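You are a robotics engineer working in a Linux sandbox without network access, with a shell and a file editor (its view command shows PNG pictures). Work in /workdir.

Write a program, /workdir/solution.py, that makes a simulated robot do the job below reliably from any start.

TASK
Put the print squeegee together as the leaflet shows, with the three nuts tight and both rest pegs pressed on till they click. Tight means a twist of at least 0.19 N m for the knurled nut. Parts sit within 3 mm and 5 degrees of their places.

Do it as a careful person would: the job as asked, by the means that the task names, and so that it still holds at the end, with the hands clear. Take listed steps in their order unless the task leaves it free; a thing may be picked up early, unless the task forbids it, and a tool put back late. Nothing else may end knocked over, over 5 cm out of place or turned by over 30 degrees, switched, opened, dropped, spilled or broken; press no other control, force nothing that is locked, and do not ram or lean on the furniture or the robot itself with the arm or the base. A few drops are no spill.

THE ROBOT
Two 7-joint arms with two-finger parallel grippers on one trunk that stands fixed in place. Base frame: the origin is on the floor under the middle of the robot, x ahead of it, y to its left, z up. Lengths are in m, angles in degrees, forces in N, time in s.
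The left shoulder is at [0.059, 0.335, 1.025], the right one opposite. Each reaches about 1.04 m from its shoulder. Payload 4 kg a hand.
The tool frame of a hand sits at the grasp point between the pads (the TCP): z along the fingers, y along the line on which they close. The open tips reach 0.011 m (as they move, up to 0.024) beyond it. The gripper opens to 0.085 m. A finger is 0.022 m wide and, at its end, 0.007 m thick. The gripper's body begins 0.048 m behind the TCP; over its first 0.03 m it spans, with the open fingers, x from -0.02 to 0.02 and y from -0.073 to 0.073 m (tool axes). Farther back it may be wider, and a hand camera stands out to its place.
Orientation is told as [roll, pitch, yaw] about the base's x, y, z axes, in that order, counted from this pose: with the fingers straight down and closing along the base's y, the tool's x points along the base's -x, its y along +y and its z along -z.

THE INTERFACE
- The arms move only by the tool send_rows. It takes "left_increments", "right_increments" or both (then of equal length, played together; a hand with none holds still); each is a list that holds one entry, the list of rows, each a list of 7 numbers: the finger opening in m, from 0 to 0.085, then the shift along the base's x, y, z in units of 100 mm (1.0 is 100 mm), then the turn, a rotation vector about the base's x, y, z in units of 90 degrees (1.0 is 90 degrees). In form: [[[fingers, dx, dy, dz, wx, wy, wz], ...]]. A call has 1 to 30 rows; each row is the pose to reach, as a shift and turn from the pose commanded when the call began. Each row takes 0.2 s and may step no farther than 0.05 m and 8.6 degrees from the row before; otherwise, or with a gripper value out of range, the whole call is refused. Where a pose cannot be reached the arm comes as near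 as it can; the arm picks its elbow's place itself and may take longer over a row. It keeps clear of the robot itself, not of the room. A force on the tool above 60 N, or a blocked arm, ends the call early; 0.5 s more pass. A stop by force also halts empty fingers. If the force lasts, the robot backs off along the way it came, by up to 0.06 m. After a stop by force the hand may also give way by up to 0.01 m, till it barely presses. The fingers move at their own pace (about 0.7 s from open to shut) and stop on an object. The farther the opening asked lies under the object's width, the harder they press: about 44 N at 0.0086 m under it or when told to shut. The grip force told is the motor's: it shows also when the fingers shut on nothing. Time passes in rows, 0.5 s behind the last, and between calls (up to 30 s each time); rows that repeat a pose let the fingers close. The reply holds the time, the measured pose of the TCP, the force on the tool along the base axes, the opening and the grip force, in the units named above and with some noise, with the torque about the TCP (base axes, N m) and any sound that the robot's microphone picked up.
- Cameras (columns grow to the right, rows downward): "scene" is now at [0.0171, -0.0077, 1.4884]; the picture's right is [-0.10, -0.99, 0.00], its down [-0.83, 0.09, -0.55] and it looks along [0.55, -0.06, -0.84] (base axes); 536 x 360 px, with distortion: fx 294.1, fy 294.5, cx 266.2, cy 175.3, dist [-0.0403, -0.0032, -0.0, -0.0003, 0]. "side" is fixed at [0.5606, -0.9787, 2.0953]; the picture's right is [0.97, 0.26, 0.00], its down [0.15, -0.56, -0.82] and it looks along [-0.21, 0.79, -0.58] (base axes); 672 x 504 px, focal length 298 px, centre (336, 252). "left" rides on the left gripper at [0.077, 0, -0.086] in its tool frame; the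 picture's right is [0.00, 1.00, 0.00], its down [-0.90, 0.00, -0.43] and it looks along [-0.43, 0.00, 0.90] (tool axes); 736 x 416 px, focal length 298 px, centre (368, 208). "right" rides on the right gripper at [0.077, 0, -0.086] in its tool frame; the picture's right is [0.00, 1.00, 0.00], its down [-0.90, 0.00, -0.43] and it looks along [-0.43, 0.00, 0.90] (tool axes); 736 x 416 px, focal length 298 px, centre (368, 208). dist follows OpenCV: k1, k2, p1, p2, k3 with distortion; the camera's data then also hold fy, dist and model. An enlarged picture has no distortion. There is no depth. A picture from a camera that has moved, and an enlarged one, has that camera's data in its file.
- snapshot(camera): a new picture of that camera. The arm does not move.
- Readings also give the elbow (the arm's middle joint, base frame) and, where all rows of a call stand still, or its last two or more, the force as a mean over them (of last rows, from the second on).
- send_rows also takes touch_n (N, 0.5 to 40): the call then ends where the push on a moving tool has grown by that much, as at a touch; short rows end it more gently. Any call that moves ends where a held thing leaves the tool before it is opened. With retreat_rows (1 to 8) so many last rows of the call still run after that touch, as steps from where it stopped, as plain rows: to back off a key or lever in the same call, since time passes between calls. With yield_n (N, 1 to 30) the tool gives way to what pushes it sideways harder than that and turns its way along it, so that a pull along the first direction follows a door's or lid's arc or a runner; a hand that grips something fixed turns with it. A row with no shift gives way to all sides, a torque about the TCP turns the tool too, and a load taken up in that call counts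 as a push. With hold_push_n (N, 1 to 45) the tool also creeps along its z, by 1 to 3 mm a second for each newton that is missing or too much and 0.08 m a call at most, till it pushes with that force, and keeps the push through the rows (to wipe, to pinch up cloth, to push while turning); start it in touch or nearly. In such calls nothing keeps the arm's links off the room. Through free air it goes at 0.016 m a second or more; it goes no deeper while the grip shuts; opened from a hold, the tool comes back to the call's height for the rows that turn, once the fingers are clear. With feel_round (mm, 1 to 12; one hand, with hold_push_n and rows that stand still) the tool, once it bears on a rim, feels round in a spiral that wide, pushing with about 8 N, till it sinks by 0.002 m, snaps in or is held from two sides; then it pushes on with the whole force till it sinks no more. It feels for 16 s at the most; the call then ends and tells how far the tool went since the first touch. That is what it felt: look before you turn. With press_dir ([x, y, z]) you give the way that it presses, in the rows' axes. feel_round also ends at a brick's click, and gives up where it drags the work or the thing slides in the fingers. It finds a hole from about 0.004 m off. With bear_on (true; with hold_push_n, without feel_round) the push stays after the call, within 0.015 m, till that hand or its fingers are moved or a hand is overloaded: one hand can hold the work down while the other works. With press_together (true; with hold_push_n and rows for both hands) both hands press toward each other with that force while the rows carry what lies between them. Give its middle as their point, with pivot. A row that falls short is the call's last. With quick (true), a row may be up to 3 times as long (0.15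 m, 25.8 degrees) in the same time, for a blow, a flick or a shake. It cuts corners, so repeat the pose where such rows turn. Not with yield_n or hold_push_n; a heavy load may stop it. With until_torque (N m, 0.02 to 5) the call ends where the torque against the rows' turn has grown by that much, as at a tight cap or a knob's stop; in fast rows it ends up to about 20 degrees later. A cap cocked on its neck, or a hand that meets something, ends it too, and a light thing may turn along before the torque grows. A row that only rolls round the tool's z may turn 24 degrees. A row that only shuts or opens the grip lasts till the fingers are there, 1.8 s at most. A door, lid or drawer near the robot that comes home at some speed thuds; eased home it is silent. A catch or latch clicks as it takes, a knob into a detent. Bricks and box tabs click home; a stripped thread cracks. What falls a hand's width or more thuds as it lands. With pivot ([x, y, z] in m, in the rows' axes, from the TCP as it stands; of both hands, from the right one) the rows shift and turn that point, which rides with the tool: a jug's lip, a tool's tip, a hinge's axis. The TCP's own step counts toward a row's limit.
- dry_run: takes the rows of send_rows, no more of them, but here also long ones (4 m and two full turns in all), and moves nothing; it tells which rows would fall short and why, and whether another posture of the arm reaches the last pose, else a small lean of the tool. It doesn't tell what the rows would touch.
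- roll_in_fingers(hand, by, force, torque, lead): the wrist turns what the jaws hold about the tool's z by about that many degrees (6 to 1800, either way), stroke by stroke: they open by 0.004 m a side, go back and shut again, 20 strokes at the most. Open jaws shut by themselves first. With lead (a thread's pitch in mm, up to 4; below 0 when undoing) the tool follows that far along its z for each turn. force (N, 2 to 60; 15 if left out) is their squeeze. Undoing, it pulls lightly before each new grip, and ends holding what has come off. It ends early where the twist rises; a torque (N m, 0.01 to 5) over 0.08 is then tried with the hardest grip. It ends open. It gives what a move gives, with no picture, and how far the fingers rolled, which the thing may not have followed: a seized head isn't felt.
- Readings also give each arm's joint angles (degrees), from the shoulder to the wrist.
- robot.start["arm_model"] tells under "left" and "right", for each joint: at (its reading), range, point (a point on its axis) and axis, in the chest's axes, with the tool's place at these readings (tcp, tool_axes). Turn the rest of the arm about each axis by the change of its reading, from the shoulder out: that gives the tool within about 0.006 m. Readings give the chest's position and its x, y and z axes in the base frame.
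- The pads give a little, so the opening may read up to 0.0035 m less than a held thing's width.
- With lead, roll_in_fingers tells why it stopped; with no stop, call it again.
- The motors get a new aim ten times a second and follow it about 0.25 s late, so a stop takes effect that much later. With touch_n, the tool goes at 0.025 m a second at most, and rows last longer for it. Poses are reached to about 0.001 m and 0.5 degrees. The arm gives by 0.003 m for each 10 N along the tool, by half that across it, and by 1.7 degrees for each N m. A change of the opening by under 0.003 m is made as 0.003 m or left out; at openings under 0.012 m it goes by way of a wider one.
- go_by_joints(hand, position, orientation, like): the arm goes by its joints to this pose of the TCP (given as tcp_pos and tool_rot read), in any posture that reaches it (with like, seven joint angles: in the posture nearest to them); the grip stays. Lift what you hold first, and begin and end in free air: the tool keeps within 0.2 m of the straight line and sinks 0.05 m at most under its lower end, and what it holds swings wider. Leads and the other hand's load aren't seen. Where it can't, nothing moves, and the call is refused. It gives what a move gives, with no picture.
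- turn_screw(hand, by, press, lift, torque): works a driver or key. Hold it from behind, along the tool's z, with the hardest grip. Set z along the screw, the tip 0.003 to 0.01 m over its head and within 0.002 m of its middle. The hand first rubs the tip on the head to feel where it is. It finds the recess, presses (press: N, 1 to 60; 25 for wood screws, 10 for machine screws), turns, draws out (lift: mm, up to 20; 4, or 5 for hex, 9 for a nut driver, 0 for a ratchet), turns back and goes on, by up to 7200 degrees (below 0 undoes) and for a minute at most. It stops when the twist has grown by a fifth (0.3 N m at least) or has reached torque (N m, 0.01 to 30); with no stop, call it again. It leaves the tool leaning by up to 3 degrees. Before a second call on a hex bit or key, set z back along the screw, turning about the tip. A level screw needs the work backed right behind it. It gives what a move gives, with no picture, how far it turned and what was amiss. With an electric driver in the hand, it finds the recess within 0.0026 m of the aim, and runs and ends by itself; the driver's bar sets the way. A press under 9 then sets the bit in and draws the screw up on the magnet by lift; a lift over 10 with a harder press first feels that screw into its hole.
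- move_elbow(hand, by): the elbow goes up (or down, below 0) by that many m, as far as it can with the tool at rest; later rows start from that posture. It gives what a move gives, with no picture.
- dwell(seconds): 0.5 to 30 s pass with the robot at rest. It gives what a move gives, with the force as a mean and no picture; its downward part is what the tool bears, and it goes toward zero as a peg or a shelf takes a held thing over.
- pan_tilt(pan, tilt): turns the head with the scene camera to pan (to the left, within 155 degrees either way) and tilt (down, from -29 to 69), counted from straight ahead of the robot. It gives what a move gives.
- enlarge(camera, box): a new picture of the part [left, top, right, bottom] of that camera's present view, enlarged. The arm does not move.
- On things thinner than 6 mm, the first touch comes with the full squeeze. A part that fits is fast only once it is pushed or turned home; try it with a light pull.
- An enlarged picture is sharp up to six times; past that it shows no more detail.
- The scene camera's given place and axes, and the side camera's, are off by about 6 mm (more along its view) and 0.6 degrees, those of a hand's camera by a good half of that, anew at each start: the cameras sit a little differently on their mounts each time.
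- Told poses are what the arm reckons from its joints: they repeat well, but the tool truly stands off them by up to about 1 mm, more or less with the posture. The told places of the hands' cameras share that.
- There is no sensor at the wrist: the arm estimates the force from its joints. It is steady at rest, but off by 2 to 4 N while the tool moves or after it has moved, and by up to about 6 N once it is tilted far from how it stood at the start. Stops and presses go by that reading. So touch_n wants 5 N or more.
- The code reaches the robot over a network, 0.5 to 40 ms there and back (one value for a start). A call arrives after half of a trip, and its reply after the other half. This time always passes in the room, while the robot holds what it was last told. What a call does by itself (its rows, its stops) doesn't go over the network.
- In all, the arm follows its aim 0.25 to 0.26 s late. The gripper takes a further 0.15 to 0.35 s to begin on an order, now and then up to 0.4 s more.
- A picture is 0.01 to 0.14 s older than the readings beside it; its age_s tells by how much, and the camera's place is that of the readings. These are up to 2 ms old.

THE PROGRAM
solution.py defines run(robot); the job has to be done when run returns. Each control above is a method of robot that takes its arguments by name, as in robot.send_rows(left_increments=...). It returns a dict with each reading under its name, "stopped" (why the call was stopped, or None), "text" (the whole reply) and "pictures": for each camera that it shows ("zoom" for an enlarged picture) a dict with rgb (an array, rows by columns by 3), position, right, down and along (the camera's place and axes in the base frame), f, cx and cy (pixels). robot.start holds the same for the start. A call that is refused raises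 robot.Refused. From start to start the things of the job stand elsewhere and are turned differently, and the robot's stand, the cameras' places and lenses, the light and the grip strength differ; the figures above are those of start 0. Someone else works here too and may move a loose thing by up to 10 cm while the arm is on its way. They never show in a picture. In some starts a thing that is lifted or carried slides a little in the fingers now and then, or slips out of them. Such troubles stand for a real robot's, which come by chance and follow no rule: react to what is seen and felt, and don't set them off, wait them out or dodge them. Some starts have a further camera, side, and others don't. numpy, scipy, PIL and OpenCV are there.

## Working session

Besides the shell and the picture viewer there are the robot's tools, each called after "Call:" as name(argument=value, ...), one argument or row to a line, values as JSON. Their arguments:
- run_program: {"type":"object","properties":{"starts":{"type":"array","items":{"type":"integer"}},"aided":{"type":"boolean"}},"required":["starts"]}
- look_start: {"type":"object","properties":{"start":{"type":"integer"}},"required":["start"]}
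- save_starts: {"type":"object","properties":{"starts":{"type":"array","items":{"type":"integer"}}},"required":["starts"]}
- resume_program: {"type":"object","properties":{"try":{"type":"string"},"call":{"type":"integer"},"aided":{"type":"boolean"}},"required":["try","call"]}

Start 0 reads:
t: 0.0
left_tcp_pos: [0.4911, 0.2321, 1.0477]
left_tool_rot: [0.0, 0.0, 0.1]
left_ft_force: [0.0, 0.0, 0.0]
left_torque: [0.0, 0.0, 0.0]
left_gripper_width: 0.0851
left_finger_force: 0.1
left_joint angles: [-15.8, 24.2, -43.2, 82.4, 16.5, 79.9, 152.1]
left_elbow: [0.2201, 0.3828, 1.4101]
right_tcp_pos: [0.4157, -0.1966, 1.0891]
right_tool_rot: [0.1, 0.0, 0.0]
right_ft_force: [0.0, 0.0, 0.0]
right_torque: [0.0, 0.0, 0.0]
right_gripper_width: 0.0851
right_finger_force: 0.1
right_joint angles: [-27.3, 19.8, -66.5, 86.8, 18.1, 85.2, 140.6]
right_elbow: [0.1769, -0.401, 1.423]
chest position: [0.0001, 0.0001, 1.0247]
chest axes: [[1.0, 0.0, 0.0], [0.0, 1.0, 0.0], [0.0, 0.0, 1.0]]
head pan, tilt: [-6.0, 56.7]
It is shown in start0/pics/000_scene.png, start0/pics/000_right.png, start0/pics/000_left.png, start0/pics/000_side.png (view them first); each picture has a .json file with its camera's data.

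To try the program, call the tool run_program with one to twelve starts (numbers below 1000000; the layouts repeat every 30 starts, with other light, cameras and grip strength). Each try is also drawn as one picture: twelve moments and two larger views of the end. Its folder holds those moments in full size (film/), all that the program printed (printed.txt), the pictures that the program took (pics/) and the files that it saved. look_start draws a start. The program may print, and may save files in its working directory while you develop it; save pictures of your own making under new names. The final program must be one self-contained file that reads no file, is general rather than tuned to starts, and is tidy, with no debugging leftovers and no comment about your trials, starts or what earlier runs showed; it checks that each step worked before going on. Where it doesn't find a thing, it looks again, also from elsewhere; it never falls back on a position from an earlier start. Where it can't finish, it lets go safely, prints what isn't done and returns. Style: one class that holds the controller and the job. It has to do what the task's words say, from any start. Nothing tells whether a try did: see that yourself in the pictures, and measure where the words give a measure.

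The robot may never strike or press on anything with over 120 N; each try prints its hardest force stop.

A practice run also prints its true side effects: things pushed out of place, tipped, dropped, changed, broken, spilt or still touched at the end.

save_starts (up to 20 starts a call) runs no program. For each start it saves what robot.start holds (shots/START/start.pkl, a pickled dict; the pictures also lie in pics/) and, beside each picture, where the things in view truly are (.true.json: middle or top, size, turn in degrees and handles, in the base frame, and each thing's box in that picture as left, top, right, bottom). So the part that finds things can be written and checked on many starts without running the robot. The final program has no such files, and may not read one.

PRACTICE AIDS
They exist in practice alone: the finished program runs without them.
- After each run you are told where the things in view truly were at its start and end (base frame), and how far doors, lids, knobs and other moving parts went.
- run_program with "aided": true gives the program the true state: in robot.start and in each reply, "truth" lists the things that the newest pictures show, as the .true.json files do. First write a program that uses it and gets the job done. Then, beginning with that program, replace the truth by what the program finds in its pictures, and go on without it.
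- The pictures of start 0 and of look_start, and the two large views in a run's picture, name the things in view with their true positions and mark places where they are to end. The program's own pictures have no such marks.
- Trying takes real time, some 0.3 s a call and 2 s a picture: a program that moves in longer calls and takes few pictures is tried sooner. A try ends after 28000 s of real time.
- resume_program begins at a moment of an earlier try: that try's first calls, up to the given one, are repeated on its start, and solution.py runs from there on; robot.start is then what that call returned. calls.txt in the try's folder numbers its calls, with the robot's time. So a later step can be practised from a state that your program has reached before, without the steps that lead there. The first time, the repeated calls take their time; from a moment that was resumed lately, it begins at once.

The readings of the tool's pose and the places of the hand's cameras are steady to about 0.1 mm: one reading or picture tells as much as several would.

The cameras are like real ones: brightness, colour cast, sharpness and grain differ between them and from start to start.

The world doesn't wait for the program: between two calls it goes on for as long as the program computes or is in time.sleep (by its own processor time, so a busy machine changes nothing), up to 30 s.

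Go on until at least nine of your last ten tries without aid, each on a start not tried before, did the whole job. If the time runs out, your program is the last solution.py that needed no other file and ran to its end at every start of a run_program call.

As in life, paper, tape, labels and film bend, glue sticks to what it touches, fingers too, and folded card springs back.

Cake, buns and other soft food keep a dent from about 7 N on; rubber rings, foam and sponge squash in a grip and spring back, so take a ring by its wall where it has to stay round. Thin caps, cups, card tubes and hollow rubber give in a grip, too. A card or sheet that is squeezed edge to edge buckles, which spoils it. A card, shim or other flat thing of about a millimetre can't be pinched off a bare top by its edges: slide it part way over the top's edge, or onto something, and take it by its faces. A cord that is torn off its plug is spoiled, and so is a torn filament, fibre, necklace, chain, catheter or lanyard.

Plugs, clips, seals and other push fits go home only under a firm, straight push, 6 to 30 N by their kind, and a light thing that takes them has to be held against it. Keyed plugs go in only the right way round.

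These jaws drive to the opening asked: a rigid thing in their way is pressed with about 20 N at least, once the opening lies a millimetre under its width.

```bash
cd /workdir; ls -laR . | head -50; cat start0/pics/*.json; nproc; free -g; python3 -V; pip list 2>/dev/null
```

```text
.:
total 16
drwxr-xr-x  4 agent agent 4096 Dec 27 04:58 .
drwxr-xr-x 22 root  root  4096 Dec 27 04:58 ..
drwxr-xr-x  2 agent agent 4096 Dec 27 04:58 pics
drwxr-xr-x  3 agent agent 4096 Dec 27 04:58 start0

./pics:
total 8
drwxr-xr-x 2 agent agent 4096 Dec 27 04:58 .
drwxr-xr-x 4 agent agent 4096 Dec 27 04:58 ..

./start0:
total 12
drwxr-xr-x 3 agent agent 4096 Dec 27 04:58 .
drwxr-xr-x 4 agent agent 4096 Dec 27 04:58 ..
drwxr-xr-x 2 agent agent 4096 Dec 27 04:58 pics

./start0/pics:
total 1808
drwxr-xr-x 2 agent agent   4096 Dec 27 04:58 .
drwxr-xr-x 3 agent agent   4096 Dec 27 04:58 ..
-rw-r--r-- 1 agent agent    196 Jan  1  1970 000_left.json
-rw-r--r-- 1 agent agent 458838 Jan  1  1970 000_left.png
-rw-r--r-- 1 agent agent    192 Jan  1  1970 000_right.json
-rw-r--r-- 1 agent agent 424226 Jan  1  1970 000_right.png
-rw-r--r-- 1 agent agent    277 Jan  1  1970 000_scene.json
-rw-r--r-- 1 agent agent 315033 Jan  1  1970 000_scene.png
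-rw-r--r-- 1 agent agent    198 Jan  1  1970 000_side.json
-rw-r--r-- 1 agent agent 620173 Jan  1  1970 000_side.png
{"position": [0.4153, 0.2312, 1.1337], "right": [-0.0019, 1.0, -0.0021], "down": [0.9027, 0.0026, 0.4303], "along": [0.4303, -0.0011, -0.9027], "f": 298.1, "cx": 368.0, "cy": 208.0, "age_s": 0.12}{"position": [0.3387, -0.1965, 1.175], "right": [0.0004, 1.0, 0.0002], "down": [0.9025, -0.0005, 0.4308], "along": [0.4308, 0.0, -0.9025], "f": 298.1, "cx": 368.0, "cy": 208.0, "age_s": 0.138}{"position": [0.0171, -0.0077, 1.4884], "right": [-0.1041, -0.9946, 0.0], "down": [-0.8313, 0.087, -0.5489], "along": [0.5459, -0.0572, -0.8359], "f": 294.1, "cx": 266.2, "cy": 175.3, "fy": 294.5, "dist": [-0.0403, -0.0032, -0.0, -0.0003, 0], "model": "radial", "age_s": 0.136}{"position": [0.5606, -0.9787, 2.0953], "right": [0.9668, 0.2554, 0.0], "down": [0.1477, -0.5591, -0.8159], "along": [-0.2083, 0.7888, -0.5782], "f": 298.2, "cx": 336.0, "cy": 252.0, "age_s": 0.136}2
               total        used        free      shared  buff/cache   available
Mem:               3           0           3           0           0           3
Swap:              0           0           0
Python 3.13.15
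```

View /workdir/start0/pics/000_scene.png

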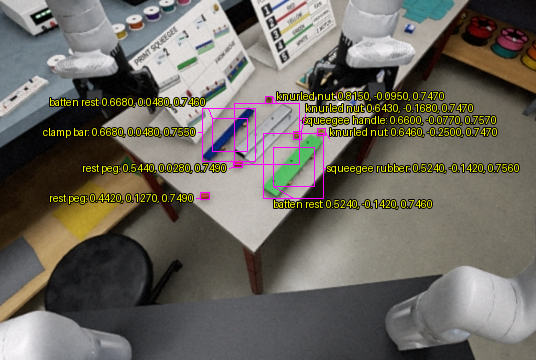

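View /workdir/start0/pics/000_right.png

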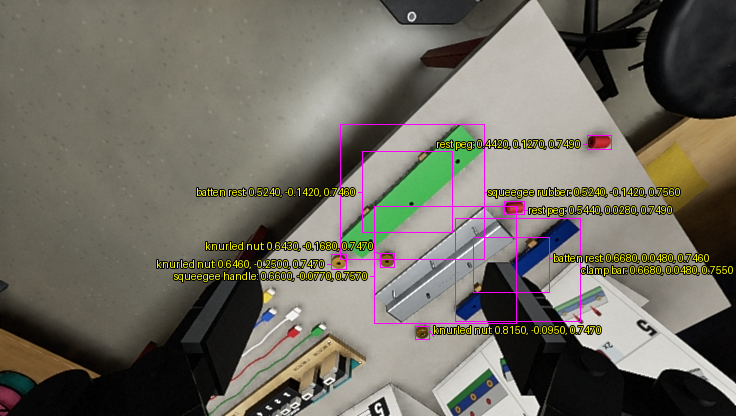

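View /workdir/start0/pics/000_left.png

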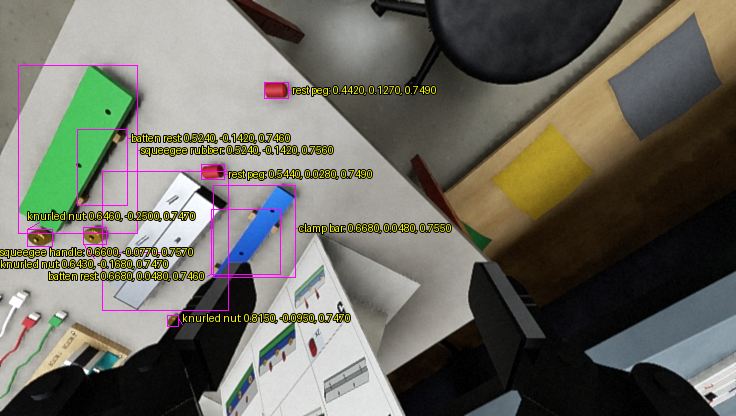

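View /workdir/start0/pics/000_side.png

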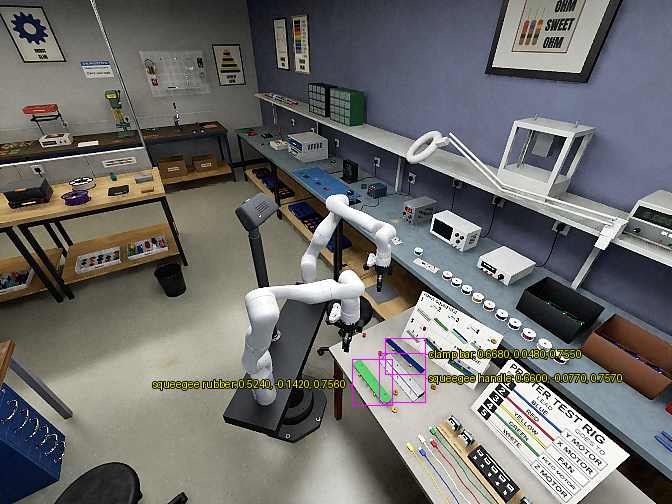

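Call:
save_starts(
  starts=[0,1,2,3,4,5,6,7,8,9,10,11,12,13,14,15,16,17,18,19],
)

```text
shots/0: start.pkl, pics/000_scene.true.json, pics/000_right.true.json, pics/000_left.true.json, pics/000_side.true.json
shots/1: start.pkl, pics/000_scene.true.json, pics/000_right.true.json, pics/000_left.true.json
shots/2: start.pkl, pics/000_scene.true.json, pics/000_right.true.json, pics/000_left.true.json, pics/000_side.true.json
shots/3: start.pkl, pics/000_scene.true.json, pics/000_right.true.json, pics/000_left.true.json, pics/000_side.true.json
shots/4: start.pkl, pics/000_scene.true.json, pics/000_right.true.json, pics/000_left.true.json
shots/5: start.pkl, pics/000_scene.true.json, pics/000_right.true.json, pics/000_left.true.json
shots/6: start.pkl, pics/000_scene.true.json, pics/000_right.true.json, pics/000_left.true.json, pics/000_side.true.json
shots/7: start.pkl, pics/000_scene.true.json, pics/000_right.true.json, pics/000_left.true.json, pics/000_side.true.json
shots/8: start.pkl, pics/000_scene.true.json, pics/000_right.true.json, pics/000_left.true.json, pics/000_side.true.json
shots/9: start.pkl, pics/000_scene.true.json, pics/000_right.true.json, pics/000_left.true.json, pics/000_side.true.json
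shots/10: start.pkl, pics/000_scene.true.json, pics/000_right.true.json, pics/000_left.true.json, pics/000_side.true.json
shots/11: start.pkl, pics/000_scene.true.json, pics/000_right.true.json, pics/000_left.true.json, pics/000_side.true.json
shots/12: start.pkl, pics/000_scene.true.json, pics/000_right.true.json, pics/000_left.true.json, pics/000_side.true.json
shots/13: start.pkl, pics/000_scene.true.json, pics/000_right.true.json, pics/000_left.true.json, pics/000_side.true.json
shots/14: start.pkl, pics/000_scene.true.json, pics/000_right.true.json, pics/000_left.true.json
shots/15: start.pkl, pics/000_scene.true.json, pics/000_right.true.json, pics/000_left.true.json, pics/000_side.true.json
shots/16: start.pkl, pics/000_scene.true.json, pics/000_right.true.json, pics/000_left.true.json, pics/000_side.true.json
shots/17: start.pkl, pics/000_scene.true.json, pics/000_right.true.json, pics/000_left.true.json, pics/000_side.true.json
shots/18: start.pkl, pics/000_scene.true.json, pics/000_right.true.json, pics/000_left.true.json
shots/19: start.pkl, pics/000_scene.true.json, pics/000_right.true.json, pics/000_left.true.json, pics/000_side.true.json
```

```bash
cd /workdir; cat > solution.py <<'EOF'
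import numpy as np, pickle
def run(robot):
    s = robot.start
    for k,v in s.items():
        if k!='pictures': print(k, ':', v)
    print([m for m in dir(robot) if not m.startswith('_')])
    r = robot.enlarge(camera='scene', box=[140,10,280,140])
    print(r['text'])
    print({k:v for k,v in r['pictures']['zoom'].items() if k!='rgb'}, r['pictures']['zoom']['rgb'].shape)
    r = robot.enlarge(camera='scene', box=[190,90,340,210])
    r = robot.enlarge(camera='right', box=[360,190,530,340])
    r = robot.enlarge(camera='left', box=[90,160,240,320])
    r = robot.enlarge(camera='side', box=[400,280,510,380])
    r = robot.snapshot(camera='right')
    print(r['text'])
    print(r.keys())
EOF
```

```text
(no output)
```

Call:
run_program(
  starts=[0],
  aided=true,
)

```text
start 0: the program ran to its end; ended at 0 s after 6 calls; force stops 0; side effects: none; picture: runs/002_start0/film.png
truly, at the start (base frame, m): squeegee handle middle [0.66, -0.077, 0.757], turned -44.0 degrees; squeegee rubber middle [0.524, -0.142, 0.756], turned -43.0 degrees; clamp bar middle [0.668, 0.048, 0.755], turned -38.0 degrees; knurled nut middle [0.646, -0.25, 0.747], turned 61.0 degrees; knurled nut middle [0.643, -0.168, 0.747], turned 134.0 degrees; knurled nut middle [0.815, -0.095, 0.747], turned 164.0 degrees; rest peg middle [0.442, 0.127, 0.749], turned 90.0 degrees; rest peg middle [0.544, 0.028, 0.749], turned -83.0 degrees; batten rest middle [0.524, -0.142, 0.746], turned -43.0 degrees; batten rest middle [0.668, 0.048, 0.746], turned -38.0 degrees
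truly, at the end (base frame, m): squeegee handle middle [0.66, -0.077, 0.757], turned -44.0 degrees; squeegee rubber middle [0.524, -0.142, 0.756], turned -43.0 degrees; clamp bar middle [0.668, 0.048, 0.755], turned -38.0 degrees; knurled nut middle [0.646, -0.25, 0.747], turned 61.0 degrees; knurled nut middle [0.643, -0.168, 0.747], turned 134.0 degrees; knurled nut middle [0.815, -0.095, 0.747], turned 164.0 degrees; rest peg middle [0.442, 0.127, 0.749], turned 90.0 degrees; rest peg middle [0.544, 0.028, 0.749], turned -83.0 degrees; batten rest middle [0.524, -0.142, 0.746], turned -43.0 degrees; batten rest middle [0.668, 0.048, 0.746], turned -38.0 degrees
: 0, 'foot_top_z': [0.74, 0.754]}, {'name': 'rest peg', 'centre': [0.442, 0.127, 0.749], 'size': [0.018, 0.018, 0.024], 'yaw': 90.0, 'tilt': 92, 'foot_top_z': [0.74, 0.758]}, {'name': 'rest peg', 'centre': [0.544, 0.028, 0.749], 'size': [0.018, 0.018, 0.024], 'yaw': -83.0, 'tilt': 92, 'foot_top_z': [0.74, 0.758]}, {'name': 'batten rest', 'centre': [0.524, -0.142, 0.746], 'size': [0.132, 0.06, 0.012], 'yaw': -43.0, 'tilt': 0, 'foot_top_z': [0.74, 0.752]}, {'name': 'batten rest', 'centre': [0.668, 0.048, 0.746], 'size': [0.132, 0.044, 0.012], 'yaw': -38.0, 'tilt': 0, 'foot_top_z': [0.74, 0.752]}]
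arm_model : {'left': {'at': [-15.76, 24.16, -43.18, 82.41, 16.49, 79.9, 152.14], 'range': [[-175.0, 175.0], [-126.0, 126.0], [-175.0, 175.0], [2.0, 145.0], [-175.0, 175.0], [-117.0, 117.0], [-175.0, 175.0]], 'point': [[0.06, 0.33, -0.1284], [0.0585, 0.3352, 0.0], [0.1397, 0.3647, 0.192], [0.22, 0.3825, 0.3857], [0.3989, 0.2813, 0.3509], [0.4911, 0.2326, 0.3324], [0.491, 0.2323, 0.1649]], 'axis': [[0.0, 0.0, -1.0], [-0.2717, 0.9624, 0.0], [0.3939, 0.1112, 0.9124], [0.4028, 0.8714, -0.2801], [0.871, -0.4589, -0.1753], [0.466, 0.8848, -0.0007], [-0.0003, -0.0006, -1.0]], 'slides': [False, False, False, False, False, False, False], 'tcp': [0.491, 0.2322, 0.0229], 'tool_axes': [[-1.0, -0.0014, 0.0003], [-0.0014, 1.0, -0.0006], [-0.0003, -0.0006, -1.0]]}, 'right': {'at': [-27.33, 19.76, -66.46, 86.82, 18.07, 85.18, 140.58], 'range': [[-175.0, 175.0], [-126.0, 126.0], [-175.0, 175.0], [2.0, 145.0], [-175.0, 175.0], [-117.0, 117.0], [-175.0, 175.0]], 'point': [[0.06, -0.33, -0.1284], [0.0575, -0.3348, 0.0], [0.1178, -0.3731, 0.198], [0.1773, -0.401, 0.398], [0.3341, -0.2644, 0.3827], [0.4156, -0.1973, 0.3739], [0.4156, -0.1969, 0.2065]], 'axis': [[0.0, 0.0, 1.0], [0.4592, 0.8883, 0.0], [-0.3004, 0.1553, -0.9411], [-0.5831, 0.7509, 0.31], [-0.7703, -0.6323, 0.0827], [-0.6344, 0.773, 0.0009], [-0.0005, -0.0016, 1.0]], 'slides': [False, False, False, False, False, False, False], 'tcp': [0.4156, -0.1967, 0.0644], 'tool_axes': [[-1.0, 0.0008, -0.0005], [0.0008, 1.0, 0.0016], [0.0005, 0.0016, -1.0]]}}
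['Refused', 'start']
2.68 times; it has an f, cx and cy of its own
{'position': array([ 0.0171, -0.0077,  1.4884]), 'right': array([-0.1041, -0.9946,  0.    ]), 'down': array([-0.8313,  0.087 , -0.5489]), 'along': array([ 0.5459, -0.0572, -0.8359]), 'f': 787.7, 'cx': 421.8, 'cy': 451.8, 'age_s': 0.139} (357, 536, 3)
taken
dict_keys(['stopped', 'text', 'taken', 'truth', 'pictures'])
```

```bash
cd /workdir; ls -R runs | head -50; cat runs/002_start0/printed.txt | cut -c1-3000; cat runs/002_start0/calls.txt; cat shots/0/pics/000_right.true.json
```

```text
runs:
002_start0

runs/002_start0:
calls.txt
film
film.png
pics
printed.txt
solution.py

runs/002_start0/film:
00_0s.png
01_0s.png
02_0s.png
03_0s.png
04_0s.png
05_0s.png
06_0s.png
07_0s.png
08_0s.png
09_0s.png
10_0s.png
11_0s.png

runs/002_start0/pics:
000_left.json
000_left.png
000_right.json
000_right.png
000_scene.json
000_scene.png
000_side.json
000_side.png
001_zoom.json
001_zoom.png
002_zoom.json
002_zoom.png
003_zoom.json
003_zoom.png
004_zoom.json
004_zoom.png
005_zoom.json
005_zoom.png
006_right.json
006_right.png
stopped : None
text : t: 0.0
left_tcp_pos: [0.4911, 0.2321, 1.0477]
left_tool_rot: [0.0, 0.0, 0.1]
left_ft_force: [0.0, 0.0, 0.0]
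left_torque: [0.0, 0.0, 0.0]
left_gripper_width: 0.0851
left_finger_force: 0.1
left_joint angles: [-15.8, 24.2, -43.2, 82.4, 16.5, 79.9, 152.1]
left_elbow: [0.2201, 0.3828, 1.4101]
right_tcp_pos: [0.4157, -0.1966, 1.0891]
right_tool_rot: [0.1, 0.0, 0.0]
right_ft_force: [0.0, 0.0, 0.0]
right_torque: [0.0, 0.0, 0.0]
right_gripper_width: 0.0851
right_finger_force: 0.1
right_joint angles: [-27.3, 19.8, -66.5, 86.8, 18.1, 85.2, 140.6]
right_elbow: [0.1769, -0.401, 1.423]
chest position: [0.0001, 0.0001, 1.0247]
chest axes: [[1.0, 0.0, 0.0], [0.0, 1.0, 0.0], [0.0, 0.0, 1.0]]
head pan, tilt: [-6.0, 56.7]
t : 0.0
left_tcp_pos : [0.4911, 0.2321, 1.0477]
left_tool_rot : [0.0, 0.0, 0.1]
left_ft_force : [0.0, 0.0, 0.0]
left_torque : [0.0, 0.0, 0.0]
left_gripper_width : 0.0851
left_finger_force : 0.1
left_joint angles : [-15.8, 24.2, -43.2, 82.4, 16.5, 79.9, 152.1]
left_elbow : [0.2201, 0.3828, 1.4101]
right_tcp_pos : [0.4157, -0.1966, 1.0891]
right_tool_rot : [0.1, 0.0, 0.0]
right_ft_force : [0.0, 0.0, 0.0]
right_torque : [0.0, 0.0, 0.0]
right_gripper_width : 0.0851
right_finger_force : 0.1
right_joint angles : [-27.3, 19.8, -66.5, 86.8, 18.1, 85.2, 140.6]
right_elbow : [0.1769, -0.401, 1.423]
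chest position : [0.0001, 0.0001, 1.0247]
chest axes : [[1.0, 0.0, 0.0], [0.0, 1.0, 0.0], [0.0, 0.0, 1.0]]
head pan, tilt : [-6.0, 56.7]
truth : [{'name': 'squeegee handle', 'centre': [0.66, -0.077, 0.757], 'size': [0.25, 0.072, 0.034], 'yaw': -44.0, 'tilt': 0, 'foot_top_z': [0.74, 0.774]}, {'name': 'squeegee rubber', 'centre': [0.524, -0.142, 0.756], 'size': [0.25, 0.05, 0.009], 'yaw': -43.0, 'tilt': 0, 'foot_top_z': [0.752, 0.761]}, {'name': 'clamp bar', 'centre': [0.668, 0.048, 0.755], 'size': [0.25, 0.028, 0.007], 'yaw': -38.0, 'tilt': 0, 'foot_top_z': [0.752, 0.759]}, {'name': 'knurled nut', 'centre': [0.646, -0.25, 0.747], 'size': [0.025, 0.025, 0.014], 'yaw': 61.0, 'tilt': 0, 'foot_top_z': [0.74, 0.754]}, {'name': 'knurled nut', 'centre': [0.643, -0.168, 0.747], 'size': [0.025, 0.025, 0.014], 'yaw': 134.0, 'tilt': 0, 'foot_top_z': [0.74, 0.754]}, {'name': 'knurled nut', 'centre': [0.815, -0.095, 0.747], 'size': [0.025, 0.025, 0.014], 'yaw': 164.0, 'tilt': 0, 'foot_top_z': [0.74, 0.754]}, {'name': 'rest peg', 'centre': [0.442, 0.127, 0.749], 'size': [0.018, 0.018, 0.024], 'yaw': 90.0, 'tilt': 92, 'foot_top_z': [0.74, 0.758]}, {'name': 'rest peg', 'centre': [0.544, 0.028, 0.749], 'size': [0.018, 0.018, 0.024], 'yaw': -83.0, 'tilt': 92, 'foot_top_z': [0.74, 0.758]}, {'name': 'batten rest', 'centre': [0.524, -0.142, 0.746], 'size': [0.132, 0.06, 0.012], 'yaw': -43.0, 'tilt': 0, 'foot_top_z': [0.74, 0.752]}, {'name': 'batten rest', 'centre': [0.668, 0.048, 0.746], 'size': [0.132, 0.044, 0.012], 'yaw': -38.0, 'tilt': 0, 'foot_top_z': [0.74, 0.752]}]
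arm_model : {'left': {'at': [-15.76, 24.16, -43.18, 82.41, 16.49, 79.9, 152.14], 'range': [[-175.0, 175.0], [-126.0, 126.0], [-175.0, 175.0], [2.0, 145.0], [-175.0, 175.0], [-117.0, 117.0], [-175.0, 175.0]], 'point': [[0.06, 0.33, -0.1284], [0.0585, 0.3352, 0.0], [0.1397, 0.3647, 0.192], [0.22, 0.3825, 0.3857], [0.3989, 0.2813, 0.3509], [0.4911, 0.2326, 0.3324], [0.491, 0.2323, 0.1649]], 'axis': [[0.0, 0.0, -1.0], [-0.2717, 0.9624, 0.0], [0.3939, 0.1112, 0.9124], [0.4028, 0.8714, -0.2801], [0.871, -0.4589, -0.1753], [0.466, 0.8848, -0.0007], [-0.0003, -0.0006, -1.0]], 'slides': [False, False, False, False, False, False, False], 'tcp': [0.491, 0.2322, 0.0229], 'tool_axes': [[-1.0, -0.0014, 0.0003], [-0.0014, 1.0, -0.0006], [-0.0003, -0.0006, -1.0]]}, 'right': {'at': [-27.33, 19.76, -66.46, 86.82, 18.07, 85.18, 140.58], 'range': [[-175.0, 175.0], [-126.0, 126.0], [-175.0, 175.0], [2.0, 145.0], [-175.0, 175.0], [-117.0, 117.0], [-175.0, 175.0]], 'point': [[0.06, -0.33, -0.1284], [0.0575, -0.3348, 0.0], [0.1178, -0.3731, 0.198], [0.1773, -0.401, 0.398], [0.3341, -0.2644, 0.3827], [0.4156, -0.1973, 0.3739], [0.4156, -0.1969, 0.2065]], 'axis': [[0.0, 0.0, 1.0], [0.4592, 0.8883, 0.0], [-0.3004, 0.1553, -0.9411], [-0.5831, 0.7509, 0.31], [-0.7703, -0.6323, 0.0827], [-0.6344, 0.773, 0.0009], [-0.0005, -0.0016, 1.0]], 'slides': [False, False, False, False, False, False, False], 'tcp': [0.4156, -0.1967, 0.0644], 'tool_axes': [[-1.0, 0.0008, -0.0005], [0.0008, 1.0, 0.0016], [0.0005, 0.0016, -1.0]]}}
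['Refused', 'start']
2.68 times; it has an f, cx and cy of its own
{'position': array([ 0.0171, -0.0077,  1.4884]), 'right': array([-0.1041, -0.9946,  0.    ]), 'down': array([-0.8313,  0.087 , -0.5489]), 'along': array([ 0.5459, -0.0572, -0.8359]), 'f': 787.7, 'cx': 421.8, 'cy': 451.8, 'age_s': 0.139} (357, 536, 3)
taken
dict_keys(['stopped', 'text', 'taken', 'truth', 'pictures'])
1 0.1 s enlarge
2 0.1 s enlarge
3 0.1 s enlarge
4 0.1 s enlarge
5 0.2 s enlarge
6 0.2 s snapshot
{"time_s": 0.0, "things": [{"name": "squeegee handle", "centre": [0.66, -0.077, 0.757], "size": [0.25, 0.072, 0.034], "yaw": -44.0, "tilt": 0, "foot_top_z": [0.74, 0.774], "box": [374, 206, 516, 323]}, {"name": "squeegee rubber", "centre": [0.524, -0.142, 0.756], "size": [0.25, 0.05, 0.009], "yaw": -43.0, "tilt": 0, "foot_top_z": [0.752, 0.761], "box": [340, 124, 484, 259]}, {"name": "clamp bar", "centre": [0.668, 0.048, 0.755], "size": [0.25, 0.028, 0.007], "yaw": -38.0, "tilt": 0, "foot_top_z": [0.752, 0.759], "box": [455, 218, 580, 321]}, {"name": "knurled nut", "centre": [0.646, -0.25, 0.747], "size": [0.025, 0.025, 0.014], "yaw": 61.0, "tilt": 0, "foot_top_z": [0.74, 0.754], "box": [331, 254, 346, 269]}, {"name": "knurled nut", "centre": [0.643, -0.168, 0.747], "size": [0.025, 0.025, 0.014], "yaw": 134.0, "tilt": 0, "foot_top_z": [0.74, 0.754], "box": [380, 253, 394, 267]}, {"name": "knurled nut", "centre": [0.815, -0.095, 0.747], "size": [0.025, 0.025, 0.014], "yaw": 164.0, "tilt": 0, "foot_top_z": [0.74, 0.754], "box": [415, 326, 429, 339]}, {"name": "rest peg", "centre": [0.442, 0.127, 0.749], "size": [0.018, 0.018, 0.024], "yaw": 90.0, "tilt": 92, "foot_top_z": [0.74, 0.758], "box": [587, 135, 611, 149]}, {"name": "rest peg", "centre": [0.544, 0.028, 0.749], "size": [0.018, 0.018, 0.024],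 "yaw": -83.0, "tilt": 92, "foot_top_z": [0.74, 0.758], "box": [504, 201, 524, 214]}, {"name": "batten rest", "centre": [0.524, -0.142, 0.746], "size": [0.132, 0.06, 0.012], "yaw": -43.0, "tilt": 0, "foot_top_z": [0.74, 0.752], "box": [362, 151, 452, 232]}, {"name": "batten rest", "centre": [0.668, 0.048, 0.746], "size": [0.132, 0.044, 0.012], "yaw": -38.0, "tilt": 0, "foot_top_z": [0.74, 0.752], "box": [473, 237, 549, 292]}]}
```

View /workdir/runs/002_start0/film.png

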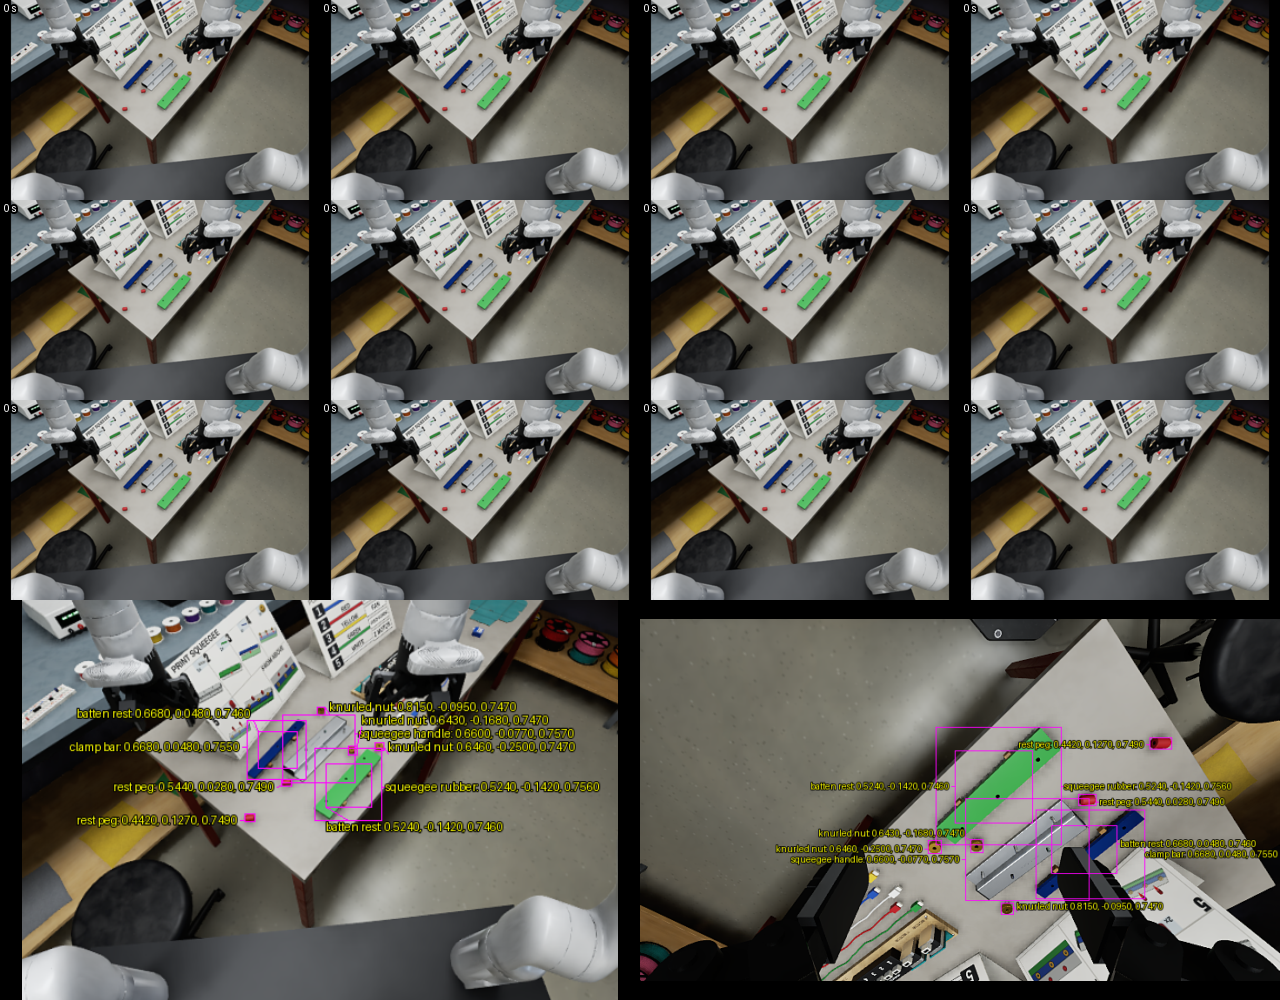

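```bash
cd /workdir; python3 -c "
from PIL import Image
ims=[Image.open(f'runs/002_start0/pics/00{i}_zoom.png') for i in range(1,6)]
print([i.size for i in ims])
W=Image.new('RGB',(1500,1300))
W.paste(ims[0].resize((ims[0].width*3//2,ims[0].height*3//2)),(0,0));W.paste(ims[1],(820,0));W.paste(ims[2],(0,540));W.paste(ims[3],(750,400));W.paste(ims[4],(750,820))
W.save('pics/a.png')"
```

```text
[(536, 357), (536, 357), (736, 416), (736, 416), (672, 504)]
```

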